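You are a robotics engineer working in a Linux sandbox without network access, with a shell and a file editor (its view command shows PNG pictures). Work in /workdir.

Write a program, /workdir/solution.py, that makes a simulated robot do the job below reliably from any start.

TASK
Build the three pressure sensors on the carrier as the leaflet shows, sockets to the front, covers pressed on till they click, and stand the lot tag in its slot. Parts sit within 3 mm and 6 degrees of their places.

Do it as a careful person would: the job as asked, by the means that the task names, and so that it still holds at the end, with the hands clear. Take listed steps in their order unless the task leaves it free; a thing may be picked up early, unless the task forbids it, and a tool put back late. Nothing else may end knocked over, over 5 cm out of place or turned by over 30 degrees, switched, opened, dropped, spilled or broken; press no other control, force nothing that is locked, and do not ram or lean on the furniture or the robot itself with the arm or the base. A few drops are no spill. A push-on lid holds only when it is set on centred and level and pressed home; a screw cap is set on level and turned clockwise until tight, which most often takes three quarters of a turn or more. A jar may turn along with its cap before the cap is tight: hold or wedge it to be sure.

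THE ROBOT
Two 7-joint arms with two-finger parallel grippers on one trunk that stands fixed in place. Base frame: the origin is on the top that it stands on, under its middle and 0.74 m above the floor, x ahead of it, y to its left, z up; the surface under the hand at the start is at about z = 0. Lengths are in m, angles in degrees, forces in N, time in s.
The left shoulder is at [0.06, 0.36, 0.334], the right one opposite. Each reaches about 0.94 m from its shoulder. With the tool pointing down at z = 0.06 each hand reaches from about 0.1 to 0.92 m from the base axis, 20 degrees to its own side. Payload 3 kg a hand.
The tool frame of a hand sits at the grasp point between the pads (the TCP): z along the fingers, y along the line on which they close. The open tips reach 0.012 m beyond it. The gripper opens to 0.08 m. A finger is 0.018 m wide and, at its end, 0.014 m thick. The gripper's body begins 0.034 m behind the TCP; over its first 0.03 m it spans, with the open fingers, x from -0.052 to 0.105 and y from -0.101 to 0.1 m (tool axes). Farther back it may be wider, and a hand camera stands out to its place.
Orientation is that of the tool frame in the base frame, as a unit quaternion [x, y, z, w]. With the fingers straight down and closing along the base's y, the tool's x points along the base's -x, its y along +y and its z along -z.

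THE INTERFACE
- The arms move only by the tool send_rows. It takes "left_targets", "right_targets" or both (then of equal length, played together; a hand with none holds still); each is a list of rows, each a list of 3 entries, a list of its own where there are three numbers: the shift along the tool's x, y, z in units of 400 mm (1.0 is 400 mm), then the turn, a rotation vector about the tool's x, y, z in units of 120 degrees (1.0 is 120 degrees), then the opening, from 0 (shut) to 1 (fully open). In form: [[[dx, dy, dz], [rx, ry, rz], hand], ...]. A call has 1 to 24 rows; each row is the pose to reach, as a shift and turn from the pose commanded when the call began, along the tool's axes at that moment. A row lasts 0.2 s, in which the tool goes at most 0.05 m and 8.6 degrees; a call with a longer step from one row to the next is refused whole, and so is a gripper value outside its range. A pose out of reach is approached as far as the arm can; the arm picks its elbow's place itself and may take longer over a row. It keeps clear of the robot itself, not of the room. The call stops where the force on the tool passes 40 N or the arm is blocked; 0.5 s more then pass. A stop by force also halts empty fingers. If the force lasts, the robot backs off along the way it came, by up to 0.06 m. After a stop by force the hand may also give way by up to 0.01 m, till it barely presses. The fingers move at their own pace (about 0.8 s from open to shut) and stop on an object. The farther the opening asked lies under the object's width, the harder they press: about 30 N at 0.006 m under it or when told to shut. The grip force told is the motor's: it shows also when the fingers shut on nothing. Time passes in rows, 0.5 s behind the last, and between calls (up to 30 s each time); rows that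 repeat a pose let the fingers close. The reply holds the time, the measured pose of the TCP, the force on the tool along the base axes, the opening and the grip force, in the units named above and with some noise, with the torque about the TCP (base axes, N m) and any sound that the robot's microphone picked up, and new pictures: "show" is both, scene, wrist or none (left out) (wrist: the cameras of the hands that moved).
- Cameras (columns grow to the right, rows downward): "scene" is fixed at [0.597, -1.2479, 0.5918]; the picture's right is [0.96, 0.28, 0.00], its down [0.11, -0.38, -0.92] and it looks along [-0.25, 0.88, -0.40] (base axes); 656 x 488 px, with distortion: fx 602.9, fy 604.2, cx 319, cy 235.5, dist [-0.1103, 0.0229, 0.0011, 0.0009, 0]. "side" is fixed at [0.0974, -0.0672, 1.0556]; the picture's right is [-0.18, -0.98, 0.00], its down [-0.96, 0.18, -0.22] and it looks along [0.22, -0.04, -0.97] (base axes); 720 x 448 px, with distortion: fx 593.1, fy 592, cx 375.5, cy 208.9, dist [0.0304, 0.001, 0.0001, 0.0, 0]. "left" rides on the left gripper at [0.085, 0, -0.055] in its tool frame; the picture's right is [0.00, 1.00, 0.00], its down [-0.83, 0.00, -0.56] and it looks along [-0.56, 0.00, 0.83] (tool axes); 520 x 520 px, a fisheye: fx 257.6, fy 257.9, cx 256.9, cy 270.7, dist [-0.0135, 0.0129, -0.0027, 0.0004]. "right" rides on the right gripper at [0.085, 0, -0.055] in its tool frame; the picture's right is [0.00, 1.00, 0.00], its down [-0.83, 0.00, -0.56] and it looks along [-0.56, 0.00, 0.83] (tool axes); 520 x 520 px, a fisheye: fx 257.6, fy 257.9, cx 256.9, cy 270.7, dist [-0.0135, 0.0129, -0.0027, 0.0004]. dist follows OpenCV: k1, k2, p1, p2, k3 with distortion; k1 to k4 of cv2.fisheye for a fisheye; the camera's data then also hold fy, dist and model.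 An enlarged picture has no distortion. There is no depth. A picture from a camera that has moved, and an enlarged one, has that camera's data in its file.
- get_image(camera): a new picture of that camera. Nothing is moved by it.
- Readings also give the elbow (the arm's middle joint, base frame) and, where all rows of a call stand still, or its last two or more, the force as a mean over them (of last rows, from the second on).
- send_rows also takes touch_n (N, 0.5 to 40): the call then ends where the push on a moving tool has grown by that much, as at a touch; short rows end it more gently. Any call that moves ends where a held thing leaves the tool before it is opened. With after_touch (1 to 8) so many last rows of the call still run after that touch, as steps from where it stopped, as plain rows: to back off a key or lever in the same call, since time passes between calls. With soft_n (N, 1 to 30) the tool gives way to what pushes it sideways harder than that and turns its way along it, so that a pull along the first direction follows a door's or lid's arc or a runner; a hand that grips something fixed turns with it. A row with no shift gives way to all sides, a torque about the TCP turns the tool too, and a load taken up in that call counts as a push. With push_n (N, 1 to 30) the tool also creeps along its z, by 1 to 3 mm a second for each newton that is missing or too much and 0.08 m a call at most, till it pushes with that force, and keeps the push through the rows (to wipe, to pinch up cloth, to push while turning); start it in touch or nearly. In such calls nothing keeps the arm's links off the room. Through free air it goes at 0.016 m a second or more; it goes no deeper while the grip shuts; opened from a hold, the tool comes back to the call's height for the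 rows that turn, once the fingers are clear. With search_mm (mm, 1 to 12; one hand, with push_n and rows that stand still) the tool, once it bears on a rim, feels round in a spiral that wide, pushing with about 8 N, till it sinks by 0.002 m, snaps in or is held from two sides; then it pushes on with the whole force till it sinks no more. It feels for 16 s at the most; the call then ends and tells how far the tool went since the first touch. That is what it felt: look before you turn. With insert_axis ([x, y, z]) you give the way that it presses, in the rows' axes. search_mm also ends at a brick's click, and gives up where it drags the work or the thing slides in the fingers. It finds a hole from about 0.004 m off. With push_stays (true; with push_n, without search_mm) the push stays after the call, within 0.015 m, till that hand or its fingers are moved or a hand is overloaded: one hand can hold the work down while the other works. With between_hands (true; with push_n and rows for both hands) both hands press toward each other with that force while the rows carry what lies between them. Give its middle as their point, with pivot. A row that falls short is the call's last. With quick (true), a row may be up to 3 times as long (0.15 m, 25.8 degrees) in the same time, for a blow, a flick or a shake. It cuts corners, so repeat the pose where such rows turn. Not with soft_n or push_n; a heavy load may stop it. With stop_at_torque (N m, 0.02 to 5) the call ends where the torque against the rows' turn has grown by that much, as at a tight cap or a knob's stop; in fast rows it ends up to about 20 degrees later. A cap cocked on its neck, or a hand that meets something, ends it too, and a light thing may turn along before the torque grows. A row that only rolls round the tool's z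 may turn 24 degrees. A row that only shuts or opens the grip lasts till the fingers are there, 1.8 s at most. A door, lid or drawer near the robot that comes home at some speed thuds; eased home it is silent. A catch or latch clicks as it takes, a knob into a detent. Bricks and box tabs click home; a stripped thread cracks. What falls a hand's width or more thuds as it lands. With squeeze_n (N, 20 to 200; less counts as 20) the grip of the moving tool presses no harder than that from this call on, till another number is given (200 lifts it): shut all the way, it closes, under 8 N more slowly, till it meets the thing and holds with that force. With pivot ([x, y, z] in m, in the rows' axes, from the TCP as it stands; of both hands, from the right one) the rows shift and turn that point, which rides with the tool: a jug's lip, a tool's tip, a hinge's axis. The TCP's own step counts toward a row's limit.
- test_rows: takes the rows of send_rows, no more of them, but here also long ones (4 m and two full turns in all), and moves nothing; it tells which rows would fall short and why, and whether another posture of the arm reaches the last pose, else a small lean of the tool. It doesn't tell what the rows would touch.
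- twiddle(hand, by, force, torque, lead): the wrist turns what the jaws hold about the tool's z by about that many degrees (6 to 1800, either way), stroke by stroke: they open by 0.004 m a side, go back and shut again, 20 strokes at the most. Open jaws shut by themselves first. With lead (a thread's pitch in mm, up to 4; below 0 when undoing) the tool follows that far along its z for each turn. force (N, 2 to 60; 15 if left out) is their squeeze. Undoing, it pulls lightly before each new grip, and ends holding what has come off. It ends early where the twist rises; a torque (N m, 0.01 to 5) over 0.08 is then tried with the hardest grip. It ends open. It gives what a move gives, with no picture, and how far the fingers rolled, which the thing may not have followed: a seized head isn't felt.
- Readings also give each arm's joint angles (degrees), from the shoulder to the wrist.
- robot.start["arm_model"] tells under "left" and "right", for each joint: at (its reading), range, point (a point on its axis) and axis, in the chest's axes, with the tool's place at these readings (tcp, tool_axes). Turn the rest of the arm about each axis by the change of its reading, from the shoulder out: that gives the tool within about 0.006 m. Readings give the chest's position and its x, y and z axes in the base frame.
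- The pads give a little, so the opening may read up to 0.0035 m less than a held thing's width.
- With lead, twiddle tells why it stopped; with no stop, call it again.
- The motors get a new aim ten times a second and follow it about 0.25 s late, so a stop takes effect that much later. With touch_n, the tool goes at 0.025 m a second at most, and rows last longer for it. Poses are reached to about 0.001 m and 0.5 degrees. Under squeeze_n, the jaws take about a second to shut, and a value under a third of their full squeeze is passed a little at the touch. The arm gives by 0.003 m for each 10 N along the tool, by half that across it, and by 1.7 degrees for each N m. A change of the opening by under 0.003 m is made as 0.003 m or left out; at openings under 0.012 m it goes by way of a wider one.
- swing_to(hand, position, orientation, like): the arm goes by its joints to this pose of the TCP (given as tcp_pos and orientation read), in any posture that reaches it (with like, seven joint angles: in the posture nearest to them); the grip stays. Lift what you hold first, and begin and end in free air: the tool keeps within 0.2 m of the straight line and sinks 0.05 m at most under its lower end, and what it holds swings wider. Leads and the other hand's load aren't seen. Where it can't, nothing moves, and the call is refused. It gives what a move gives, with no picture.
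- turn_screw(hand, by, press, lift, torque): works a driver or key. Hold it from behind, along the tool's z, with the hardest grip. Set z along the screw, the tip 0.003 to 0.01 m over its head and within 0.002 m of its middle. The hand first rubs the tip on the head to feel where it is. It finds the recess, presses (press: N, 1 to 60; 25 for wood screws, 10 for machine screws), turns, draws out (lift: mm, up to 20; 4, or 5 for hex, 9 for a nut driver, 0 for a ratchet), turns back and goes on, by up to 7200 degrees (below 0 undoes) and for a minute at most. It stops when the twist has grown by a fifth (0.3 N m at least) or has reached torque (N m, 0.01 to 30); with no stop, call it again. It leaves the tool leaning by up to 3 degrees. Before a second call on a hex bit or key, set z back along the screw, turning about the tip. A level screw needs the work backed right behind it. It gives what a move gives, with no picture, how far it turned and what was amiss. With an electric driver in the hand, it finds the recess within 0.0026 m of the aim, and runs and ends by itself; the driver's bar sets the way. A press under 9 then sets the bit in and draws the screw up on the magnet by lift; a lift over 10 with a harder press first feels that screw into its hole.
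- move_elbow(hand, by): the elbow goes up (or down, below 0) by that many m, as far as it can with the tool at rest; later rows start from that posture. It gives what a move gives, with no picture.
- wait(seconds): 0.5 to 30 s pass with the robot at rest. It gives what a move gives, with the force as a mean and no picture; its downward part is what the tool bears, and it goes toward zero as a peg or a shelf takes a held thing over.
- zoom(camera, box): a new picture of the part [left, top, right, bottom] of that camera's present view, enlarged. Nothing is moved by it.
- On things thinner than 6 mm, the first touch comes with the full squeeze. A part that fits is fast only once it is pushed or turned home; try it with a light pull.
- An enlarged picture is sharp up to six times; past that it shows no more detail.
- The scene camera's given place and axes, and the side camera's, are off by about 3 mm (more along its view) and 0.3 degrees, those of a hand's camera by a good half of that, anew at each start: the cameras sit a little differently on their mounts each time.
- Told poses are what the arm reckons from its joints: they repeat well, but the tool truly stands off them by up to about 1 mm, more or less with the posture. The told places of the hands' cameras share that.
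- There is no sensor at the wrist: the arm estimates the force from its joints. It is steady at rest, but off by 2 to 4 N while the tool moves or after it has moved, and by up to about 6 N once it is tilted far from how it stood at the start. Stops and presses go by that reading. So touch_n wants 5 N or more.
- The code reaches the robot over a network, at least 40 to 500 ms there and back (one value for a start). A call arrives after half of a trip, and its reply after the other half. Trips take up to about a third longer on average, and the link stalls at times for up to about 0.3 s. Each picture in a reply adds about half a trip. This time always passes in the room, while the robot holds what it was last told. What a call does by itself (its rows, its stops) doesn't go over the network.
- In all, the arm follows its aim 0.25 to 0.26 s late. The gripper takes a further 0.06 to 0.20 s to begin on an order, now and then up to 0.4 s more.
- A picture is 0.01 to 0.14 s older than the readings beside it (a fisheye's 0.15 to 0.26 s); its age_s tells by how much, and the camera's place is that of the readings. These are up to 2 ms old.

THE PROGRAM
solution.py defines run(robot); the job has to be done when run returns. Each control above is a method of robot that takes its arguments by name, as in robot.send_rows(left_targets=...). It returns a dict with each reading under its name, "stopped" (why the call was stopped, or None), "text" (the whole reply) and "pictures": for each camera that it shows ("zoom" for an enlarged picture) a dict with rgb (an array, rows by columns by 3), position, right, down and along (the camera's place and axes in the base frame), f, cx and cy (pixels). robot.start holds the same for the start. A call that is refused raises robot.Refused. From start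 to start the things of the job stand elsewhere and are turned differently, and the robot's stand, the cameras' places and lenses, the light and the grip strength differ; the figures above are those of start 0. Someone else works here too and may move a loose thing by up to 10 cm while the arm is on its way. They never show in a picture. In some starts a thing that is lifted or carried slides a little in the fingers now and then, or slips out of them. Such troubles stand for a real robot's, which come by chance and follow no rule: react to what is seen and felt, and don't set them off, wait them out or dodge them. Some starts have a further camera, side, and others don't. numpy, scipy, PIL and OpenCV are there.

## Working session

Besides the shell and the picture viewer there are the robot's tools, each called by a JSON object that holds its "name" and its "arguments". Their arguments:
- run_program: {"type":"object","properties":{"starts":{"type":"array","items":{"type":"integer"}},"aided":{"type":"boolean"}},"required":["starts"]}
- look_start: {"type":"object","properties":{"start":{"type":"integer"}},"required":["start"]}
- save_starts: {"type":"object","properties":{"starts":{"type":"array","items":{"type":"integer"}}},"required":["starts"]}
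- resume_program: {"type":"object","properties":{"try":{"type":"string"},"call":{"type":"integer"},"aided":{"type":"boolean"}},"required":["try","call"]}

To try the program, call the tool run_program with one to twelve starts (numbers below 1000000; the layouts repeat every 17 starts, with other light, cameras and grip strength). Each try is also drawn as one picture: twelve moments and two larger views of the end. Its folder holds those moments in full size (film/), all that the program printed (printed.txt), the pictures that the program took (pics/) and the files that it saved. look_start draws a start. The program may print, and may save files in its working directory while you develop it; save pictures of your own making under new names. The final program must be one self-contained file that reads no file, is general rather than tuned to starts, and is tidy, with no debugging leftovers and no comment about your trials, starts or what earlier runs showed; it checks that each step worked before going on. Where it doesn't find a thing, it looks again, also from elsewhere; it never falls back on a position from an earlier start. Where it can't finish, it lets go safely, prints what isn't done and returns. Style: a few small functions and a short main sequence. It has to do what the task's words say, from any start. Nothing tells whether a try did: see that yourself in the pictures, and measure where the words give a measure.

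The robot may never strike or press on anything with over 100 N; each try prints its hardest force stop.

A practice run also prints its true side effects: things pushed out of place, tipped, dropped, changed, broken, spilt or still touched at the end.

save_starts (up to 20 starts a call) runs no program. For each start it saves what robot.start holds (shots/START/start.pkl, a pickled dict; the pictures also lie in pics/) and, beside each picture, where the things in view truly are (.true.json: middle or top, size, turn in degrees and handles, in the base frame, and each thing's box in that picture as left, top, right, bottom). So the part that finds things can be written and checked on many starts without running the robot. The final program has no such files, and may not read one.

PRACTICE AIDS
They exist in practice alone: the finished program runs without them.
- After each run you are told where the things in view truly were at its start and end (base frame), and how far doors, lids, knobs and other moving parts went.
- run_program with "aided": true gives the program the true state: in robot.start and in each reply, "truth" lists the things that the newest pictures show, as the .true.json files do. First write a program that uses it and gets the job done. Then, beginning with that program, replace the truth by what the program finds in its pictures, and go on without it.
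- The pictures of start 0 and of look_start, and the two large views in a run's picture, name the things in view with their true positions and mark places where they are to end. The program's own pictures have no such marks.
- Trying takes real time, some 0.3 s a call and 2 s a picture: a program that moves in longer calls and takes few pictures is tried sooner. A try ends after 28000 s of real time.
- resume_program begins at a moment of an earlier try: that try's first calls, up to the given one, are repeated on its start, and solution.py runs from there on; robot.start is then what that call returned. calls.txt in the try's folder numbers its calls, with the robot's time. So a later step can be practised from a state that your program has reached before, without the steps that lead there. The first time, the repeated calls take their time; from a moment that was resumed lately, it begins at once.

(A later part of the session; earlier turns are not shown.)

```bash
cd /workdir; cat dev/p1_shapes.py
```

```text
"""Builds the three pressure sensors on the carrier and stands the lot tag in its slot.

Lengths are in mm, angles in degrees, poses are 4 x 4 matrices. A thing's frame lies in the middle
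of its foot, with x to the back, y to the left and z up. Things are found by laying their outlines
over the pictures of the hand cameras.
"""
from dataclasses import dataclass
from functools import cached_property
from itertools import groupby, product

import cv2
import numpy as np
from numpy.linalg import inv, norm
from scipy.spatial import ConvexHull
from scipy.spatial.transform import Rotation

# ---------------------------------------------------------------- geometry


def pose(x=0, y=0, z=0, yaw=0, pitch=0, roll=0):
    T = np.eye(4)
    T[:3, :3] = Rotation.from_euler("ZYX", [yaw, pitch, roll], degrees=True).as_matrix()
    T[:3, 3] = x, y, z
    return T


def turned(vector):
    T = np.eye(4)
    T[:3, :3] = Rotation.from_rotvec(vector, degrees=True).as_matrix()
    return T


def carry(T, points):
    return points @ T[:3, :3].T + T[:3, 3]


def turn_between(A, B):
    """The rotation vector from A to B, in A's axes."""
    return Rotation.from_matrix(A[:3, :3].T @ B[:3, :3]).as_rotvec(degrees=True)


def grid(reach, step):
    ticks = np.arange(-reach, reach + step / 2, step)
    return np.array([(x, y, 0) for x, y in product(ticks, ticks)])


def oblong(x0, x1, y0, y1, z):
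    return np.array([(x0, y0, z), (x1, y0, z), (x1, y1, z), (x0, y1, z)], float)


def circle(radius, z, x=0, y=0, n=16):
    a = np.arange(n) * 2 * np.pi / n
    radius *= 1 + (np.pi / n) ** 2 / 3
    return np.stack([x + radius * np.cos(a), y + radius * np.sin(a), z + 0 * a], 1)


def block(x0, x1, y0, y1, z0, z1, chamfer=0.0):
    return np.vstack([oblong(x0 + i, x1 - i, y0 + j, y1 - j, z)
                      for i, j, k in chamfer * (1 - np.eye(3)) for z in (z0 + k, z1 - k)])


def stack(x0, x1, y0, y1, *levels):
    """The corners of an oblong body, given as (inset, height) of its levels."""
    return np.vstack([oblong(x0 + i, x1 - i, y0 + i, y1 - i, z) for i, z in levels])


def pieces(a, b, length):
    ends = np.linspace(a, b, 2 + int(norm(b - a) / length))
    return list(zip(ends, ends[1:]))


class Shape:
    """Convex bodies, with closed lines marked on them. Walls stand for a body that is hollow."""

    def __init__(self, bodies, marks=(), walls=None, piece=9.3):
        edges, faces = [], []
        for body in bodies:
            hull = ConvexHull(body)
            for (i, k), j in np.ndenumerate(hull.neighbors):
                a, b = body[np.delete(hull.simplices[i], k)]
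                if i < j and norm(b - a) > 1.7 and not np.allclose(*hull.equations[[i, j]], atol=1e-3):
                    edges += pieces(a, b, piece)
                    faces += [hull.equations[[i, j]]] * (len(edges) - len(faces))
        for mark in marks:
            edges += [p for a, b in zip(mark, np.roll(mark, 1, 0)) for p in pieces(a, b, piece)]
        faces += [[(0, 0, 0, 1), (0, 0, 0, -1)]] * (len(edges) - len(faces))
        self.edges, self.faces = np.array(edges), np.array(faces)
        self.solids = [np.unique(ConvexHull(b).equations.round(5), axis=0) for b in walls or bodies]
        self.corners = np.vstack(bodies)
        self.middle = (bodies[0].min(0) + bodies[0].max(0)) / 2
        self.size = np.ptp(bodies[0], axis=0)
        rim = self.edges[self.faces[:, 0, :3].any(1)].mean(1)
        self.skin = self.middle + 0.85 * (rim[(abs(rim - self.middle) <= self.size / 2 + 0.1).all(1)] - self.middle)

    def hides(self, T, points, eye):
        points, eye = carry(inv(T), points), carry(inv(T), eye)
        hidden = np.zeros(len(points), bool)
        for planes in self.solids:
            a, b = (p @ planes[:, :3].T + planes[:, 3] + 0.15 for p in (points, eye))
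            crossing = a / (a - b + 1e-9)
            enter = np.where(a > 0, np.where(b > 0, 2, crossing), 0).max(1)
            hidden |= enter < np.where((a <= 0) & (b > 0), crossing, 1).min(1)
        return hidden

    def outline(self, T, eye, others=()):
        """The pieces of its silhouette and of its marks that neither it nor the others hide."""
        facing = self.faces @ np.append(carry(inv(T), eye), 1) > 0
        edges = carry(T, self.edges[facing[:, 0] != facing[:, 1]])
        for shape, place in [(self, T), *others]:
            near_ends = 0.6 * edges + 0.4 * edges.mean(1, keepdims=True)
            edges = edges[~shape.hides(place, near_ends.reshape(-1, 3), eye).reshape(-1, 2).any(1)]
        return edges

    def gap(self, T, points):
        """How near the points come to it; below 0 inside."""
        points = carry(inv(T), points)
        return min((points @ planes[:, :3].T + planes[:, 3]).max(1).min() for planes in self.solids)


def gap(a, A, b, B):
    return min(a.gap(A, carry(B, b.edges.reshape(-1, 3))), b.gap(B, carry(A, a.edges.reshape(-1, 3))))


def mirrored(body):
    return [body * (i, j, 1) for i, j in product((1, -1), (1, -1))]


PLATE, NESTS, SLOT = 8, (90, 0, -90), -149
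BRACKET = [np.vstack([block(23.5, 39.5, 24.5, 29.5, PLATE, 12.8), oblong(23.5, 39.5, 26, 29.5, 15)]),
           np.vstack([block(34.5, 39.5, 13.5, 24.5, PLATE, 12.8), oblong(36, 39.5, 13.5, 24.5, 15)])]
CARRIER = Shape([stack(-67, 60, -170, 144, (0, 0), (0, PLATE - 1), (1, PLATE)),
                 block(-29, 29, SLOT - 6, SLOT + 6, PLATE, 18)]
                + [b + (0, y, 0) for leg in BRACKET for b in mirrored(leg) for y in NESTS],
                [oblong(-26.6, 26.6, SLOT - 3.1, SLOT + 3.1, 18)], piece=17)
SOCKET = block(-48, -32, -10, 10, 8, 19.6, 1.5)
HOUSING = Shape([stack(-34, 34, -24, 24, (1, 0), (0, 1), (0, 27), (1, 28)), SOCKET],
                [oblong(-31, 31, -21, 21, 28), circle(11.8, 7)],
                [SOCKET, block(-33, 33, -23, 23, 0, 3), block(-34, -31, -23, 23, 1, 27)]
                + mirrored(block(-33, 33, 21, 23, 0, 28))[:2] + mirrored(block(31, 33, -23, 23, 0, 28))[::2])
COVER = Shape([stack(-37.3, 37.3, -27.3, 27.3, (0, 0), (0, 9), (1, 10))],
              [oblong(-18, 2, -18, 18, 10), circle(4, 10, x=22, n=8)])
BOARD = Shape([block(-29.25, 29.25, -19.25, 19.25, 0, 1.6), block(-7, 7, -7, 7, 0.6, 13.7, 1)],
              mirrored(circle(3.3, 1.6, 23.65, 13.75, n=8)) + mirrored(oblong(14, 22, -4, 4, 2.3))[::2])
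CELL = Shape([np.vstack([circle(7.9, 0), circle(9, 1.1), circle(9, 7.9), circle(7.9, 9)])], [circle(6.2, 9)])
TAG = Shape([block(-1.5, 1.5, -25, 25, 0, 42, 0.6)])
LEAFLET = Shape([np.vstack([block(0, 193, -210, 210, 0, 3), oblong(132, 138, -210, 210, 265)])], piece=20)
FINGER = Shape([block(-9, 9, 0, 14, -9, 12), np.vstack([oblong(-9, 9, 5, 14, -9), block(-10.5, 10.5, 12, 26, -37, -26)])])
PALM = Shape([np.vstack([oblong(-22, 22, -100, 100, -35), block(-32, 32, -102, 102, -100, -55)]),
              block(-50, 50, -50, 50, -300, -100)], piece=15)
CAMERAS = Shape([block(65, 105, -20, 20, -78, -40), block(-52.5, -30, -21, 21, -82, -45.5)], piece=6)
```

```bash
cd /workdir; cat dev/p2_vision.py
```

```text
# ---------------------------------------------------------------- vision

TABLE_BLUE = np.array([72, 113, 150])
CELL_SIZE = 4
TABLE_GRID = grid(660, CELL_SIZE).reshape(331, 331, 3) + (360, 0, 0)
BASES = {"left": np.array([60, 360]), "right": np.array([60, -360])}
WORKSPACE = (abs(TABLE_GRID - (360, 0, 0)) < (320, 640, 1)).all(2) & (norm(abs(TABLE_GRID[..., :2]) - BASES["left"], axis=2) > 100)
PAINTS = {  # ranges of hue, saturation and value, in the light in which the table is TABLE_BLUE
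    "white": ((-60, 300), (0, 0.2), (115, 999)), "black": ((-60, 300), (0, 0.45), (0, 115)),
    "blue": ((216, 250), (0.55, 1), (0, 999)), "red": ((-30, 14), (0.45, 1), (0, 999)),
    "green": ((85, 175), (0.3, 1), (0, 999)), "yellow": ((34, 65), (0.4, 1), (0, 999)),
    "brass": ((25, 65), (0.2, 1), (0, 999)), "orange": ((12, 33), (0.45, 1), (0, 999)),
    "table": ((195, 216), (0.25, 0.8), (60, 999))}


class View:
    """One picture of a hand camera, with the (shape, pose) pairs that stand in its way."""

    def __init__(self, picture, offset, screens):
        self.camera, self.screens = picture, screens
        self.eye = 1000 * picture["position"] + offset
        self.axes = np.array([picture[k] for k in ("right", "down", "along")])
        self.rgb = cv2.GaussianBlur(picture["rgb"].astype(np.float32), (0, 0), 0.7)

    def project(self, points):
        c, p = self.camera, (points - self.eye) @ self.axes.T
        scale = 1 / np.maximum(p[..., 2], 1e-3)
        if c.get("model") == "fisheye":
            side = np.hypot(p[..., 0], p[..., 1]) + 1e-9
            angle = np.arctan2(side, p[..., 2])
            scale = np.where(angle < 1.08, angle * np.polyval([*c["dist"][::-1], 1], angle ** 2), 9) / side
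        return p[..., :2] * scale[..., None] * (c["f"], c.get("fy", c["f"])) + (c["cx"], c["cy"])

    def shows(self, points):
        uv = self.project(points)
        return ((uv > 3) & (uv < np.array(self.rgb.shape[1::-1]) - 4)).all(-1)

    def colours(self, points):
        uv = self.project(points).astype(np.float32).reshape(len(points), -1, 2)
        return cv2.remap(self.rgb, uv, None, cv2.INTER_LINEAR, borderMode=cv2.BORDER_REPLICATE).reshape(points.shape)

    @cached_property
    def gains(self):
        near = TABLE_GRID[norm(TABLE_GRID[..., :2] - self.eye[:2], axis=2) < 250]
        colours = self.colours(near[self.shows(near)])
        blueness = (colours[:, 2] - colours[:, 0]) / (colours.sum(1) + 30)
        low, high = np.percentile(blueness, [60, 90])
        return TABLE_BLUE / np.median(colours[(blueness >= low) & (blueness <= high)], 0)

    def painted(self, points, paint, shade=1):
        rgb = (self.colours(points) * self.gains / shade).astype(np.float32).reshape(len(points), -1, 3)
        hsv = cv2.cvtColor(rgb, cv2.COLOR_RGB2HSV).reshape(points.shape)
        hsv[..., 0] = (hsv[..., 0] + 60) % 360 - 60
        low, high = np.array(PAINTS[paint]).T
        return ((hsv >= low) & (hsv <= high)).all(-1) & self.shows(points)

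    def patches(self, paint, size, height, shade=1):
        """The middles of the patches of this paint and about this size, the clearest first."""
        points = TABLE_GRID + (0, 0, height)
        mask = (self.painted(points, paint, shade) & WORKSPACE).astype(np.float32)
        mask = cv2.morphologyEx(mask, cv2.MORPH_CLOSE, np.ones([int(0.25 * size / CELL_SIZE) * 2 + 1] * 2))
        inner, outer = (cv2.GaussianBlur(mask, (0, 0), share * size / CELL_SIZE) for share in (0.35, 0.7))
        score = inner - outer
        peaks = (score == cv2.dilate(score, np.ones((7, 7)))) & (score > 0.03)
        return points[peaks][np.argsort(-score[peaks])]

    def pixel(self, point):
        return norm(point - self.eye) / self.camera["f"]

    def outline(self, shape, T, others=()):
        """The pieces of outline in sight, and for each the direction across it and the line of sight."""
        edges = shape.outline(T, self.eye, [*self.screens, *others])
        edges = edges[self.shows(edges).all(1)]
        across = np.cross(edges[:, 0] - self.eye, edges[:, 1] - self.eye)
        return edges, across / norm(across, axis=1, keepdims=True)

    def nearest_edges(self, edges, across, reach):
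        """How far across each piece an edge of the picture lies, and how strong that is."""
        step = max(0.7 * self.pixel(edges.mean((0, 1))), reach / 8)
        ticks = np.arange(-int(2 * reach / step) - 3, int(2 * reach / step) + 4) * step
        along = np.linspace(edges[:, 0], edges[:, 1], 9, axis=1)[:, 1:-1]
        profile = self.colours(along[:, :, None] + ticks[:, None] * across[:, None, None]).mean(1)
        slope = norm(profile[:, 2:] - profile[:, :-2], axis=2)
        before, here, after = slope[:, :-2], slope[:, 1:-1], slope[:, 2:]
        strength = here * (here >= np.maximum(before, after)) / (profile[:, 2:-2].mean(2) + 25)
        best = np.arange(len(edges)), (strength * np.exp(-(ticks[2:-2] / reach) ** 2 / 2)).argmax(1)
        fine = (before - after)[best] / np.minimum((before - 2 * here + after)[best], -1e-6) / 2
        return ticks[2:-2][best[1]] + step * fine.clip(-0.5, 0.5), strength[best]


def fit(view, shape, T, slack, others=(), reach=2.5, axes=np.eye(3)):
    """The pose near T that lays the outline on the picture's edges, and the share of it that then lies on one.

    slack is how far it may shift along and turn about the axes.
    """
    start = carry(T, shape.middle)
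    finest, moved = max(0.45, 1.2 * view.pixel(start)), np.zeros(6)
    for reach in np.geomspace(max(reach, finest), finest, 5).tolist() + [finest]:
        edges, across = view.outline(shape, T, others)
        if len(edges) < 6:
            return T, 0.0
        off, strength = view.nearest_edges(edges, across, reach)
        middle = carry(T, shape.middle)
        J = np.hstack([across @ axes, np.radians(np.cross(edges.mean(1) - middle, across)) @ axes])
        prior, step = np.diag(1 / np.square(slack)), np.zeros(6)
        for spread in (1, 0.6, 0.4, 0.4):
            weight = strength / (strength + 0.15) / ((off - J @ step) ** 2 + (spread * reach) ** 2)
            step = np.linalg.solve(J.T * weight @ J + prior, J.T * weight @ off - prior @ moved)
        T = pose(*middle + axes @ step[:3]) @ turned(axes @ step[3:]) @ pose(*-middle) @ T
        moved += step
    return T, np.mean(np.exp(-((off - J @ step) / finest * 1.5) ** 2) * np.minimum(1, strength / 0.1))


def hunt(view, shape, poses, shifts, step, slack, others=(), axes=np.eye(3)):
    """Tries each of the poses at each of the shifts, and fits the best few."""
    trials = []
    for T in poses:
        edges, across = view.outline(shape, T)
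        if len(edges) >= 6:
            points, side = edges.mean(1) + shifts[:, None], across * max(0.7 * step, view.pixel(T[:3, 3]))
            a, b = view.colours(points + side), view.colours(points - side)
            change = norm(a - b, axis=2) / ((a + b).mean(2) / 2 + 25)
            score = (change / (change + 0.4)).mean(1)
            trials.append((score.max(), pose(*shifts[score.argmax()]) @ T))
    trials.sort(key=lambda trial: -trial[0])
    fits = [fit(view, shape, T, slack, others, 1.2 * step, axes) for _, T in trials[:4]]
    return max(fits, key=lambda f: f[1], default=(np.eye(4), 0.0))
```

```bash
cd /workdir; cat dev/p3_hand.py
```

```text
# ---------------------------------------------------------------- hands

DOWN = pose(pitch=180)
LANE = 350, 400  # with its wrist in this range of x, a hand can turn freely and travel sideways


class Trouble(Exception):
    """A step that did not work."""


def between(A, B, step):
    """Poses on the straight way from A to B, a row apart."""
    shift, turn = B[:3, 3] - A[:3, 3], turn_between(A, B)
    count = 1 + int(max(norm(shift) / step, norm(turn) / 7))
    return [pose(*shift * share) @ A @ turned(turn * share) for share in np.arange(1, count + 1) / count]


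def raised(T, by):
    return pose(z=by) @ T


def wrist(T):
    return carry(T, np.array([0, 0, -210]))[:2]


def hand_shapes(T, width):
    return [(PALM, T), (FINGER, T @ pose(y=width / 2)), (FINGER, T @ pose(y=-width / 2, yaw=180))]


class Hand:
    def __init__(self, robot, side):
        self.robot, self.side, self.outward = robot, side, np.sign(BASES[side][1])
        self.clicked, self.load = False, None
        self.read(robot.start)
        self.opening, self.camera_error = min(80, self.width), np.zeros(3)
        self.first_picture, self.first_pose = robot.start["pictures"][side], self.pose

    def read(self, reply):
        self.pose = pose(*1000 * np.array(reply[self.side + "_tcp_pos"]))
        self.pose[:3, :3] = Rotation.from_quat(reply[self.side + "_orientation"]).as_matrix()
        self.width = 1000 * reply[self.side + "_gripper_width"]
        self.force = np.array(reply[self.side + "_wrist_force"])
        self.stopped = reply["stopped"]
        self.clicked |= "snap" in reply["text"]

    def rows(self, poses):
        return {self.side + "_targets": [[(carry(inv(self.pose), T[:3, 3]) / 400).tolist(),
                                          (turn_between(self.pose, T) / 120).tolist(), self.opening / 80] for T in poses]}

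    def reaches(self, goals, spare=6):
        """Whether it can travel from goal to goal, with this much to spare towards the arm's foot."""
        poses = [T for A, B in zip((self.pose, *goals), goals) for T in self.route(A, B)]
        inward = [BASES[self.side] - T[:2, 3] for T in poses]
        poses = [pose(*spare * way / norm(way)) @ T for way, T in zip(inward, poses)]
        return "every row is in reach" in self.robot.test_rows(**self.rows(poses))["text"]

    def move(self, *goals, step=35, **options):
        """Goes straight from pose to pose, and tells whether it got there."""
        path = [T for A, B in zip((self.pose, *goals), goals) for T in between(A, B, step)]
        for first in range(0, len(path), 24):
            poses = path[first:first + 24]
            self.read(self.robot.send_rows(**self.rows(poses), **options))
            if self.stopped or norm(self.pose[:3, 3] - poses[-1][:3, 3]) > 8 or norm(turn_between(self.pose, poses[-1])) > 1.5:
                return False
        return True

    def route(self, A, B):
        """The corners of a way that keeps off the arm's own foot and off the leaflet."""
        way = np.array([wrist(T) for T in (A, *between(A, B, 20))])
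        clear = norm(way - BASES[self.side], axis=1).min() > 290 and way[:, 0].max() < LANE[1] + 10
        if clear or norm(way - way[0], axis=1).max() < 40:
            return [B]
        return [pose(np.clip(wrist(T)[0], *LANE) - wrist(T)[0]) @ T for T in (A, B)] + [B]

    def travel(self, goal):
        if not self.move(*self.route(self.pose, goal)):
            raise Trouble(self.stopped or f"the {self.side} hand fell short")

    def feel_to(self, goal, step=5):
        return self.move(goal, step=step, touch_n=8)

    def feel_round(self):
        """Feels in a spiral for the hole that what it holds has just missed."""
        self.read(self.robot.send_rows(**self.rows([self.pose] * 3), push_n=10, search_mm=4,
                                       insert_axis=(-self.pose[2, :3]).tolist()))

    def rise_to(self, height):
        self.move(raised(self.pose, max(0, height - self.pose[2, 3])))

    def raise_elbow(self):
        self.read(self.robot.move_elbow(hand=self.side, by=0.2))

    def set_fingers(self, opening, **options):
        self.opening = min(80, opening)
        self.read(self.robot.send_rows(**self.rows([self.pose]), **options))

    def rest(self):
        self.read(self.robot.wait(seconds=0.5))

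    def look(self, at=None, radius=65):
        """The camera's view; with a point given, an enlarged one of what lies round it."""
        self.rest()
        if at is None:
            picture = self.robot.get_image(camera=self.side)["pictures"][self.side]
        else:
            lens, at = View(self.first_picture, 0, []), carry(self.first_pose @ inv(self.pose), at)
            half = min(200, radius / lens.pixel(at))
            middle = lens.project(at).clip(half, len(lens.rgb) - half)
            box = np.hstack([middle - half, middle + half]).astype(int).tolist()
            picture = self.robot.zoom(camera=self.side, box=box)["pictures"]["zoom"]
        return View(picture, self.pose[:3, :3] @ self.camera_error, hand_shapes(self.pose, self.width))
```

```bash
cd /workdir; cat dev/p4_job.py
```

```text
# ---------------------------------------------------------------- the things and how they are handled

CARRY_HEIGHT = 56
SURE = 0.42  # an outline that fits better than this is taken for the thing


def grip(tips, x=0, yaw=0, lean=0):
    """The tool's pose in a part's frame, with the finger tips this high above the part's foot."""
    return pose(x, 0, tips + 12 * np.cos(np.radians(lean)) + 9 * np.sin(np.radians(abs(lean))), yaw, lean) @ DOWN


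@dataclass(eq=False)
class Kind:
    shape: Shape
    painted: float = 1  # the least share of it that shows its paint
    width: float = 0  # between the fingers
    entry: float = 0  # how high above its seat it may first touch something
    grips: tuple = ()  # those with which it can be set in, the best first
    detours: tuple = ()  # those with which it can only be moved to a better place
    turns: tuple = (0,)  # those about z that leave it the same
    shade: float = 1  # how bright it looks, for its paint


@dataclass(eq=False)
class Thing:
    name: str
    kind: Kind
    paint: str = None
    hand: Hand = None
    host: "Thing" = None
    seat: np.ndarray = None  # in the host's frame
    pose: np.ndarray = None  # where it was last seen
    done: bool = False

    @property
    def shape(self):
        return self.kind.shape

    @property
    def goal(self):
        return self.host.pose @ self.seat


HOUSINGS = Kind(HOUSING, 0.65, 48, 7, [grip(11), *(grip(10, 21, lean=lean) for lean in (15, 25, 35, 45))],
                [grip(10, -21, 180, lean) for lean in (0, 25, 35)], shade=0.55)
CELLS = Kind(CELL, 0.4, 18, 4, [grip(4.2, yaw=90)],
             [*(grip(2, 2, lean=lean) for lean in (20, 35, 45)), grip(3.7, 2, lean=48)], sorted(range(-90, 91, 5), key=abs))
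BOARDS = Kind(BOARD, 0.45, 14, 15, [grip(4.5, yaw=90)],
              [grip(4.5, yaw=yaw, lean=lean) for lean in (0, 20, 35, 45) for yaw in (0, 90, -90, 180)])
COVERS = Kind(COVER, 0.85, 54.6, 7, [grip(2), grip(2, -12), grip(2, -24), grip(2, -24, lean=-10),
                                     *(grip(1.5, 15, lean=lean) for lean in (20, 35))])
TAGS = Kind(TAG, 0.4, 50, 10, [grip(26, lean=lean) for lean in (0, 15, 25)], (), (0, 180))


class Bench:
    """What is known of the table. The parts are listed in the leaflet's order."""

    def __init__(self, left, right):
        self.carrier, self.leaflet = Thing("carrier", Kind(CARRIER)), Thing("leaflet", Kind(LEAFLET))
        housings = [Thing(f"{paint} housing", HOUSINGS, paint, left, self.carrier, pose(0, y, PLATE))
                    for paint, y in zip(("white", "black", "blue"), NESTS)]
        cells = [Thing(f"cell of the {h.name}", CELLS, "brass", right, h, pose(z=3)) for h in housings]
        boards = [Thing(f"{paint} board", BOARDS, paint, right, h, pose(z=13))
                  for paint, h in zip(("red", "green", "yellow"), housings)]
        covers = [Thing(f"{h.paint} cover", COVERS, h.paint, left, h, pose(z=22.4)) for h in housings]
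        tag = Thing("lot tag", TAGS, "yellow", right, self.carrier, pose(0, SLOT, PLATE, 90))
        self.parts = [*housings, *cells, *boards, *covers, tag]
        self.bare = np.zeros(TABLE_GRID.shape[:2], bool)

    def around(self, thing):
        return [(t.shape, t.pose) for t in (self.carrier, self.leaflet, *self.parts) if t.pose is not None and t is not thing]


# ---------------------------------------------------------------- finding


def lookout(y):
    return pose(370, y, 250, pitch=10) @ DOWN


def park(hand):
    hand.travel(pose(350, 520 * hand.outward, 250) @ DOWN)


def find_carrier(view):
    poses = [pose(*spot[:2], 0, yaw) @ pose(y=45) for spot in view.patches("orange", 250, 12)[:1] for yaw in range(-20, 21, 2)]
    return hunt(view, CARRIER, poses, grid(42, 3), 3, (10, 10, 1, 0.1, 0.1, 5))


def find_leaflet(views):
    trials = [hunt(view, LEAFLET, [pose(x, y, 0, yaw) for x in (470, 545) for yaw in range(-12, 13, 3)],
                   grid(40, 5), 5, (20, 20, 1, 0.1, 0.1, 5))[0] for view in views for y in range(-300, 301, 75)]
    return max(trials, key=lambda T: sum(len(view.outline(LEAFLET, T)[0]) * fit(view, LEAFLET, T, [1] * 6)[1] for view in views))


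def level_under(view, part, T, bench):
    """The height of what the part stands on: table, carrier, holder or the holder's rails."""
    if view.painted(circle(part.shape.size.max() / 2 + 8, 0, *T[:2, 3]), "table").mean() > 0.3:
        return 0
    if CARRIER.gap(bench.carrier.pose, T[None, :3, 3] * (1, 1, 0)) < 1:
        return PLATE
    return 13 if part.kind is BOARDS else 6


def likeness(view, part, T, quality, bench):
    loose = [(t.shape, t.pose) for t in bench.parts if t.pose is not None and t is not part and not t.done]
    in_sight = len(view.outline(part.shape, T, loose)[0]) / len(part.shape.outline(T, view.eye))
    painted = view.painted(carry(T, part.shape.skin), part.paint, part.kind.shade).mean()
    return quality * min(1, painted / part.kind.painted) * min(1, in_sight / 0.7)


def find(view, part, bench):
    """The best place for the part in a wide view, and how like the part that looks."""
    shape, best, spin = part.shape, (part.pose, 0.0), 0.01 if part.kind is CELLS else 8
    taken = [t for t in bench.parts if t is not part and t.pose is not None and (t.kind is part.kind or not t.done)]
    heading = 0 if part.pose is None else np.degrees(np.arctan2(*part.pose[1::-1, 0]))
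    spots = [spot for spot in view.patches(part.paint, np.median(shape.size), 5 + shape.middle[2], part.kind.shade)
             if all(norm(spot - carry(t.pose, t.shape.middle)) > 20 for t in taken)]
    trials = [] if part.pose is None else [[part.pose @ pose(yaw=yaw) for yaw in (-spin, 0, spin)]]
    trials += [[pose(*spot[:2], 5, heading + yaw) for yaw in ([0] if part.kind is CELLS else range(-88, 89, 8))]
               for spot in spots[:24 if part.kind is CELLS else 6]]
    for poses in trials:
        T, quality = hunt(view, shape, poses, grid(12, 2), 2, (10, 10, 8, 0.1, 0.1, spin))
        if quality > best[1] and all(norm(T[:2, 3] - t.pose[:2, 3]) > 17 for t in taken):
            sight, sink = T[:3, 3] - view.eye, T[2, 3] - level_under(view, part, T, bench)
            found = [fit(view, shape, pose(*-sight * sink / sight[2]) @ T, (3, 3, 0.1, 0.1, 0.1, spin / 2)),
                     (T, 0.7 * quality * (T[2, 3] > -2))]
            best = max(best, *((T, likeness(view, part, T, quality, bench)) for T, quality in found), key=lambda found: found[1])
        if best[1] > 0.65 and part.pose is not None:
            break
    return best


def survey(bench, left, right):
    """Looks over the whole table and notes where everything lies."""
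    for hand in (left, right):
        hand.rise_to(350)
    views = []
    for hand, y in ((right, -370), (left, 350), (left, 0)):
        hand.travel(lookout(y))
        views.append(hand.look())
        bench.bare |= views[-1].painted(TABLE_GRID, "table")
    bench.carrier.pose, quality = find_carrier(views[-1])
    bench.leaflet.pose = find_leaflet(views)
    for part in sorted(bench.parts, key=lambda part: -part.shape.size.max()):
        T, sureness = max((find(view, part, bench) for view in (views[part.hand is left], views[2])), key=lambda found: found[1])
        part.pose = T if sureness > SURE else None
    park(right)


def calibrate(hand, bench):
    """Finds how far the camera is off its given place, by looking at the carrier from two sides."""
    carrier, rows, seen = bench.carrier, [], []
    for yaw in (0, -90 * hand.outward):
        hand.travel(carrier.pose @ pose(z=80, yaw=yaw) @ DOWN)
        view = hand.look()
        T, quality = hunt(view, CARRIER, [carrier.pose], grid(8, 2), 2, (5, 5, 5, 0.05, 0.05, 2), bench.around(carrier))
        if quality < SURE:
            raise Trouble("the carrier is not where it was seen")
        rows.append(np.hstack([np.eye(3)[:, :2], -hand.pose[:3, :3]]))
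        seen.append(T[:3, 3])
    solution = np.linalg.lstsq(np.vstack(rows), np.hstack(seen), rcond=None)[0]
    hand.camera_error = solution[2:]
    carrier.pose = pose(*np.append(solution[:2], 0) - T[:3, 3]) @ T


def locate(part, bench):
    """Looks for the part from where the hand is, then from higher up and from elsewhere."""
    hand = part.hand
    last = [] if part.pose is None else [part.pose[1, 3]]
    for y in [None, *last, 180 * hand.outward, 400 * hand.outward, -100 * hand.outward]:
        if y is not None:
            hand.travel(lookout(y))
        T, sureness = find(hand.look(), part, bench)
        if sureness > SURE:
            part.pose = T
            return
    raise Trouble("it is nowhere to be seen")


# ---------------------------------------------------------------- taking and setting


def is_free(tool, opening, part, bench):
    hand = hand_shapes(tool, opening) + [(CAMERAS, tool)]
    return (all(carry(T, shape.corners)[:, 2].min() > 0.5 for shape, T in hand)
            and all(gap(shape, T, other, place) > (8 if other is LEAFLET else 0.5)
                    for other, place in bench.around(part) for shape, T in hand))


def hover(T):
    return raised(T, CARRY_HEIGHT - T[2, 3])


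def approach(T, G):
    """From where the hand comes to a part at T: from above and, as far as it leans, a little from behind."""
    tool = hover(T) @ G
    return pose(*-20 * tool[:2, 2]) @ tool


def choose_grip(part, bench):
    """A grip that is free and in reach, the part's pose that it refers to, and the opening for it."""
    hand, kind = part.hand, part.kind
    for grips, spare in ((kind.grips, 6), (kind.detours, 6), (kind.detours, 0)):
        for G, turn in product(grips, kind.turns):
            T = part.pose @ pose(yaw=turn)
            if norm(wrist(T @ G) - BASES[hand.side]) < 240 + 40 * norm((T @ G)[:2, 2]):
                continue
            way = [approach(T, G), T @ G, approach(T, G)]
            if grips is kind.grips:
                way += [hover(part.goal) @ G, part.goal @ G]
            openings = [o for o in (min(80, kind.width + 20), kind.width + 7) if is_free(T @ G, o, part, bench)]
            if openings and hand.reaches(way, spare):
                return G, T, openings[0], grips is kind.grips
    raise Trouble("there is no way to grip it")


def take(part, bench):
    """Picks the part up, and tells whether it can be set in with this grip."""
    hand = part.hand
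    hand.raise_elbow()
    for _ in range(6):
        G, part.pose, hand.opening, direct = choose_grip(part, bench)
        hand.travel(approach(part.pose, G))
        locate(part, bench)
        aim = approach(part.pose, G)
        if norm(aim[:3, 3] - hand.pose[:3, 3]) < 12 and norm(turn_between(aim, hand.pose)) < 10:
            break
    else:
        raise Trouble("it does not stay in sight")
    tool = part.pose @ G
    hand.move(aim, raised(aim, -5))
    hand.feel_to(tool)
    if hand.pose[2, 3] > tool[2, 3] + 2.5:
        raise Trouble("the hand met something on its way down")
    hand.set_fingers(0)
    hand.load = inv(hand.pose) @ part.pose
    hand.load[1, 3] = 0
    hand.move(aim)
    check_load(part)
    return direct


def holds(part):
    return part.hand.load is not None and -4 < part.hand.width - part.kind.width < 3


def check_load(part):
    if not holds(part):
        raise Trouble("it is not between the fingers")


def free_spots(part, bench):
    """Poses on the bare table at which the part is easy to grip, the nearest first."""
    hand, room = part.hand, int((part.shape.size.max() + 50) / CELL_SIZE)
    bare = (cv2.blur(bench.bare.astype(np.float32), (room, room)) > 0.97) & (abs(TABLE_GRID[..., 1]) < 560)
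    spots = TABLE_GRID[::4, ::4][bare[::4, ::4]]
    for spot in sorted(spots, key=lambda spot: norm(spot[:2] - hand.pose[:2, 3])):
        T = pose(*spot)
        tools = T @ inv(hand.load), T @ part.kind.grips[0]
        if (250 < spot[0] < 520 and all(norm(wrist(tool) - BASES[hand.side]) > 300 for tool in tools)
                and all(gap(part.shape, T, *other) > 20 for other in bench.around(part))
                and all(is_free(tool, 80, part, bench) for tool in tools)
                and hand.reaches([hover(T) @ inv(hand.load), *tools])):
            yield T


def lower(part, goal, feel_round=False):
    """Lowers the part by touch, and tells whether it got down to the goal."""
    hand = part.hand
    tool = goal @ inv(hand.load)
    hand.move(hover(goal) @ inv(hand.load))
    if hand.feel_to(raised(tool, part.kind.entry + 4)):
        hand.feel_to(raised(tool, -4), step=1.5)
    if feel_round and hand.pose[2, 3] > tool[2, 3] + 2.5:
        hand.feel_round()
    return hand.pose[2, 3] < tool[2, 3] + 2.5


def lift(hand):
    hand.move(hover(hand.pose @ hand.load) @ inv(hand.load))


def release(part):
    hand = part.hand
    part.pose, hand.load = hand.pose @ hand.load, None
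    hand.set_fingers(part.kind.width + 7)
    hand.rise_to(hand.pose[2, 3] + CARRY_HEIGHT - part.pose[2, 3])


def set_down(part, bench):
    hand = part.hand
    for goal in free_spots(part, bench):
        hand.travel(hover(goal) @ inv(hand.load))
        check_load(part)
        if lower(part, goal):
            return release(part)
        lift(hand)
    raise Trouble("there is no room to set it down")


def sight_host(view, part, bench):
    host = part.host
    T, quality = fit(view, host.shape, host.pose, (3, 3, 1, 0.05, 0.05, 1), bench.around(host), 1.8)
    if quality < 0.35:
        raise Trouble(f"the {host.name} is not where it was")
    host.pose = T


def sight_load(view, part):
    """Measures how the part lies between the fingers."""
    hand = part.hand
    along_sight = (hand.pose @ pose(pitch=-50))[:3, :3]
    slack = (3, 1, 0.1, 0.1, 1, 0.1) if part.kind is CELLS else (5, 1, 5, 0.5, 8, 0.5)
    T, quality = fit(view, part.shape, hand.pose @ hand.load, slack, axes=along_sight)
    if quality < 0.6:
        poses = [hand.pose @ pose(pitch=pitch) @ hand.load for pitch in range(-24, 25, 6)]
        shifts = grid(14, 2)[:, [0, 2, 1]] @ hand.pose[:3, :3].T
        T, quality = max((T, quality), hunt(view, part.shape, poses, shifts, 2, slack, axes=along_sight), key=lambda found: found[1])
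    if quality < 0.35:
        raise Trouble("it can't be made out between the fingers")
    part.pose, hand.load = T, inv(hand.pose) @ T


def set_in(part, bench):
    hand = part.hand
    for attempt in range(3):
        if attempt:
            lift(hand)
        hand.travel(hover(part.goal) @ inv(hand.load))
        view = hand.look(raised(part.goal, 20)[:3, 3])
        check_load(part)
        sight_load(view, part)
        sight_host(view, part, bench)
        if lower(part, part.goal, feel_round=attempt > 0):
            break
    release(part)


def is_seated(part, bench):
    view = part.hand.look(carry(part.goal, part.shape.middle))
    sight_host(view, part, bench)
    slack = (2, 2, 0.1, 2, 2, 0.1) if part.kind is CELLS else (2, 2, 2, 2, 2, 2)
    part.pose, quality = fit(view, part.shape, part.goal, slack, bench.around(part))
    return quality > SURE and norm(part.pose[:3, 3] - part.goal[:3, 3]) < 2.2 and norm(turn_between(part.goal, part.pose)) < 4


def press(cover):
    """Presses on the cover's middle with the shut fingers till it clicks."""
    hand, top = cover.hand, cover.goal @ grip(10)
    hand.travel(raised(top, 30))
    hand.set_fingers(0)
    if hand.feel_to(raised(top, 5)):
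        hand.feel_to(raised(top, -4), step=1.5)
    for _ in range(8):
        if hand.clicked or hand.force[2] > 31:
            break
        hand.move(raised(hand.pose, -2), step=1)
    hand.move(raised(top, 50))
    if not hand.clicked:
        raise Trouble("it did not click")


def empty_hand(part, bench):
    hand = part.hand
    hand.rest()
    if holds(part):
        lift(hand)
        set_down(part, bench)
    elif hand.load is not None:
        part.pose, hand.load = hand.pose @ hand.load, None
    hand.rise_to(90)
    hand.set_fingers(80)


def mount(part, bench):
    for attempt in range(6):
        try:
            if attempt or part.pose is None:
                empty_hand(part, bench)
                locate(part, bench)
            part.hand.clicked = False
            if not take(part, bench):
                set_down(part, bench)
                if not take(part, bench):
                    raise Trouble("it is still out of reach")
            set_in(part, bench)
            if not is_seated(part, bench):
                raise Trouble("it is not in its seat")
            if part.kind is COVERS:
                press(part)
            part.done = True
            return
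        except Trouble as trouble:
            print(f"{part.name}: {trouble}")
    empty_hand(part, bench)
    raise Trouble(f"the {part.name} could not be put in")


def run(robot):
    left, right = Hand(robot, "left"), Hand(robot, "right")
    bench = Bench(left, right)
    try:
        survey(bench, left, right)
        for hand in (left, right):
            calibrate(hand, bench)
            park(hand)
        for hand, parts in groupby(bench.parts, key=lambda part: part.hand):
            for part in parts:
                mount(part, bench)
            park(hand)
    except (Trouble, robot.Refused) as trouble:
        print(trouble)
        print("Not done:", ", ".join(part.name for part in bench.parts if not part.done))
```

```bash
cd /workdir; cat dev/dbg0.py dev/dbg1.py; cat dev/exp.sh; cat dev/e13.py; cat dev/truth.py; cat dev/off.py
```

```text
# ======== debug
np.set_printoptions(suppress=True,precision=1,linewidth=200)
def ypr(T): return np.r_[T[:3,3],Rotation.from_matrix(T[:3,:3]).as_euler('ZYX',degrees=True)].round(1)
def draw(view,items,name,scale=1.5,gain=1.2):
    im=cv2.resize((255*(view.camera['rgb'][...,::-1]/255.)**(1/gain)).astype(np.uint8),None,fx=scale,fy=scale,interpolation=cv2.INTER_CUBIC)
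    for k,(sh,T) in enumerate(items):
        E=sh.outline(T,view.eye,view.screens+[i for i in items if i[1] is not T]); E=E[view.shows(E).all(1)]
        for a,b in ((view.project(E)+.5)*scale-.5)*16:
            cv2.line(im,tuple((a*.8+b*.2).astype(int)),tuple((a*.2+b*.8).astype(int)),[(0,255,0),(255,0,255),(0,255,255)][k%3],1,cv2.LINE_AA,4)
    cv2.imwrite(name+'.png',im[::-1,::-1])


# ======== debug wrappers
import time as _time
_log=open('log.txt','w'); _trace=open('trace.txt','w'); _n=[0]; _things=[]; _truth={}; _t=[0]
def _say(*a): print(f'{_t[0]:.0f}s c{_n[0]}',*a,file=_log,flush=True)
class _Robot:
    def __init__(s,r): s.r=r; s.start=r.start; s.Refused=r.Refused; s.note(r.start)
    def note(s,r):
        for t in r.get('truth') or []: _truth[t['name'],len([1 for u in r['truth'][:r['truth'].index(t)] if u['name']==t['name']])]=t
        s.truth=r.get('truth') or getattr(s,'truth',[])
    def __getattr__(s,k):
        def f(**kw):
            r=getattr(s.r,k)(**kw); _n[0]+=1; _t[0]=r.get('time',_t[0]); s.note(r)
            h=[l for l in r['text'].split('\n') if l.startswith('heard')]
            if h: _say('   ',k,h)
            if r.get('stopped') and 'as much as was asked' not in r['stopped']: _say('   ',k,'STOP',r['stopped'][:200])
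            if k=='test_rows' and 'every row' not in r['text']: _say("    test",r["text"][5:110].replace('\n',' '))
            if k in('send_rows','move_elbow'):
                side=kw.get('hand') or ('left' if 'left_targets' in kw else 'right')
                T=pose(*1000*np.array(r[side+'_tcp_pos'])); T[:3,:3]=Rotation.from_quat(r[side+'_orientation']).as_matrix()
                w=wrist(T)-BASES[side]; e=1000*np.array(r[side+'_elbow']); d=e[:2]-BASES[side]
                print(f'{_t[0]:.0f}s c{_n[0]}',k[:4],side[0],ypr(T@DOWN).round().astype(int),'wr',int(norm(w)),'elbow',e.astype(int),'side',int((w[0]*d[1]-w[1]*d[0])/norm(w)),np.round(r[side+'_joint angles']).astype(int),np.round(r[side+'_wrist_force']),'STOP' if r['stopped'] else '',file=_trace,flush=True)
            if k=='send_rows':
                extra=[l for l in r['text'].split('\n') if not l.startswith(('left','right','chest','time','heard','stopped','head'))]
                if extra: _say('    extra',extra)
            return r
        return f
def _true(part,T):
    k=part.name.split()[0] if part.name.startswith('cell') else part.name.split()[-1]
    c=[t for t in _rob[0].truth if t['name'].endswith(k) and (k in('cell','tag') or t['name'].startswith(part.paint))]
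    if not c or T is None: return ''
    m=carry(T,part.shape.corners.min(0)/2+part.shape.corners.max(0)/2); t=min(c,key=lambda t:norm(np.array(t['centre'])*1000-m))
    return f"| est-true {(m-np.array(t['centre'])*1000).round(1)} yaw {t['yaw']+90} tilt {t['tilt']}"
_rob=[]; _q=[0]; _view=[None]
def _wrap(name,after):
    f=globals()[name]
    def g(*a,**k):
        try: r=f(*a,**k)
        except Trouble as e: _say('  !',name,e); after(None,*a); raise
        after(r,*a); return r
    globals()[name]=g
def _fitq(r,view,*a): _q[0]=round(float(r[1]),2); _view[0]=view
_wrap('fit',_fitq)
def _pic(view,items,tag): draw(view,items,f'd{_n[0]:03}_{tag}',1)
def _find(r,view,part,things):
    if view.eye[2]<280 or _t[0]>30 or r[1]>.3: _say(' find',part.name,None if r[0] is None else ypr(r[0]),round(r[1],2),_true(part,r[0]))
    if r[1] and _t[0]>30: _pic(view,[(part.shape,r[0])],'find')
_wrap('find',_find)
_wrap('find_carrier',lambda r,v:_say('carrier',ypr(r[0]),round(r[1],2)))
_wrap('find_leaflet',lambda r,v:_say('leaflet',ypr(r)))
_wrap('calibrate',lambda r,h,t:_say('cal',h.side,h.camera_error,ypr(t.carrier.pose)))
_wrap('choose_grip',lambda r,p,t:r and _say(' grip',p.name,ypr(r[0]@DOWN),'tool',ypr(r[1]@r[0]@DOWN),r[2]))
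_wrap('take',lambda r,p,t:_say(' took',p.name,'w',round(p.hand.width,1),None if p.hand.load is None else ypr(DOWN@p.hand.load)))
def _load(r,view,p): _say(' load',ypr(DOWN@p.hand.load),_q[0],'w',round(p.hand.width,1),_true(p,p.pose))
_wrap('sight_load',_load)
def _host(r,view,p,t): _say(' host',ypr(p.host.pose),_q[0]); _pic(view,[(p.shape,p.pose),(p.host.shape,p.host.pose)],'host')
_wrap('sight_host',_host)
_wrap('lower',lambda r,p,g:_say(' lower',r,ypr(inv(g)@p.hand.pose@p.hand.load),'F',p.hand.force,bool(p.hand.stopped)))
def _seat(r,p,t): _say(' SEATED' if r else ' NOT SEATED',p.name,ypr(inv(p.goal)@p.pose),_q[0],_true(p,p.pose)); _pic(_view[0],[(p.shape,p.pose),(p.host.shape,p.host.pose)],'seat')
_wrap('is_seated',_seat)
_wrap('press',lambda r,p:_say(' press',p.hand.clicked))
_run=run
def run(robot):
    _rob.append(_Robot(robot)); t0=_time.time(); _run(_rob[0]); _say('cpu',round(_time.process_time()),'wall',round(_time.time()-t0))
#!/bin/bash
cd /workdir/dev; cat p1_shapes.py p2_vision.py p3_hand.py p4_job.py dbg0.py $1 > ../solution.py; cd /tmp && python3 -c "
import runpy; runpy.run_path('/workdir/solution.py')"

def run(robot):
    robot.start['pictures']={'left':None,'right':None}
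    left,right = Hand(robot, "left"),Hand(robot, "right")
    def rep(tag,h,r):
        h.read(r); side=h.side
        w=wrist(h.pose)-BASES[side]; e=1000*np.array(r[side+'_elbow']); d=e[:2]-BASES[side]
        print(tag,round(r['time'],1),ypr(h.pose@DOWN).round().astype(int),'wr',int(norm(w)),'elbow',e.astype(int),'side',int((w[0]*d[1]-w[1]*d[0])/norm(w)),np.round(r[side+'_joint angles']).astype(int),r['stopped'])
    def swing(h,T):
        w=wrist(T)-BASES[h.side]; a=-h.outward*np.degrees(np.arctan2(w[1],w[0]))
        try:
            r=robot.swing_to(hand=h.side,position=(T[:3,3]/1000).tolist(),orientation=Rotation.from_matrix(T[:3,:3]).as_quat().tolist(),like=[a,-10,0,140,0,70,a]); rep('swing',h,r)
            print([l for l in r['text'].split('\n') if not l.startswith(('left_','right_','chest','time'))])
        except robot.Refused as e: print('refused',e)
    rep('0',left,robot.wait(seconds=.5))
    left.rise_to(330); rep('up',left,robot.wait(seconds=.5))
    swing(left,pose(370,520,330,pitch=10)@DOWN)
    rep('0',right,robot.wait(seconds=.5))
    right.rise_to(330)
    for T in (pose(400,-400,72,90),pose(340,-380,72,90),pose(310,-380,72,90),pose(285,-254,95,90),pose(285,-254,95,90,20),pose(285,-195,72,90)):
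        swing(right,pose(370,T[1,3],330,pitch=10)@DOWN)
        right.travel(T@DOWN); rep(' hover',right,robot.wait(seconds=.5))
        if T[0,3]>290:
            right.feel_to(raised(T,-40)@DOWN); rep(' low',right,robot.wait(seconds=.5)); right.move(T@DOWN)
            right.travel(pose(285,-95,72,90)@DOWN); rep(' goal',right,robot.wait(seconds=.5))
        right.rise_to(330); rep(' up',right,robot.wait(seconds=.5))
import json,glob,pickle,numpy as np
def things(i):
    T={}
    for f in glob.glob(f'/workdir/shots/{i}/pics/*.true.json'):
        for t in json.load(open(f))['things']:
            T[(t['name'],tuple(t['centre']))]=t
    return [T[k] for k in sorted(T)]
def loadpic(path):
    import cv2
    c=json.load(open(path[:-4]+'.json'))
    c={k:(np.array(v) if isinstance(v,list) else v) for k,v in c.items()}
    c['rgb']=cv2.imread(path)[...,::-1].copy()
    return c
import sys; sys.path.insert(0,'/workdir/dev')
from truth import *
from mont import mont
import time
exec(open('/workdir/dev/p1_shapes.py').read()+open('/workdir/dev/p2_vision.py').read())
np.set_printoptions(suppress=True,precision=2,linewidth=200)
CAM_R=np.array([[0,1,0],[-0.8268,0,-0.5626],[-0.5626,0,0.8268]])
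def tool_of(pic):
    A=np.array([pic[k] for k in ('right','down','along')]); R=A.T@CAM_R
    T=np.eye(4); T[:3,:3]=R; T[:3,3]=pic['position']*1000-R@(85,0,-55); return T
def hand_at(T,w): return [(PALM,T),(FINGER,T@pose(y=w/2)),(FINGER,T@pose(y=-w/2,yaw=180))]
def view_of(path,w=80):
    p=loadpic(path); return View(p,0,hand_at(tool_of(p),w))
SH={'housing':HOUSING,'cover':COVER,'board':BOARD,'cell':CELL,'tag':TAG,'leaflet':LEAFLET}
def true_pose(t):
    k=t['name'].split()[-1]; c=np.array(t['centre'])*1000
    return pose(c[0],c[1],t['foot_top_z'][0]*1000,t['yaw']+90)@pose({'housing':7,'leaflet':-96.5}.get(k,0))
def draw(view,items,scale=2,gain=1.2):
    im=cv2.resize((255*(view.camera['rgb'][...,::-1]/255.)**(1/gain)).astype(np.uint8),None,fx=scale,fy=scale,interpolation=cv2.INTER_CUBIC)
    for sh,T,*col in items:
        E=sh.outline(T,view.eye,[] if sh in (PALM,FINGER) else view.screens); E=E[view.shows(E).all(1)]
        for a,b in ((view.project(E)+.5)*scale-.5)*16:
            cv2.line(im,tuple((a*.85+b*.15).astype(int)),tuple((a*.15+b*.85).astype(int)),col[0] if col else (0,255,0),1,cv2.LINE_AA,4)
    return im[::-1,::-1].copy()
def ypr(T): return np.r_[T[:3,3],Rotation.from_matrix(T[:3,:3]).as_euler('ZYX',degrees=True)]
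def surveys(s): 
    d=sorted(glob.glob(f'/workdir/runs/008_start{s}'))[0]
    return [view_of(f) for f in sorted(glob.glob(d+'/pics/*.png')) if '000_' not in f]
```

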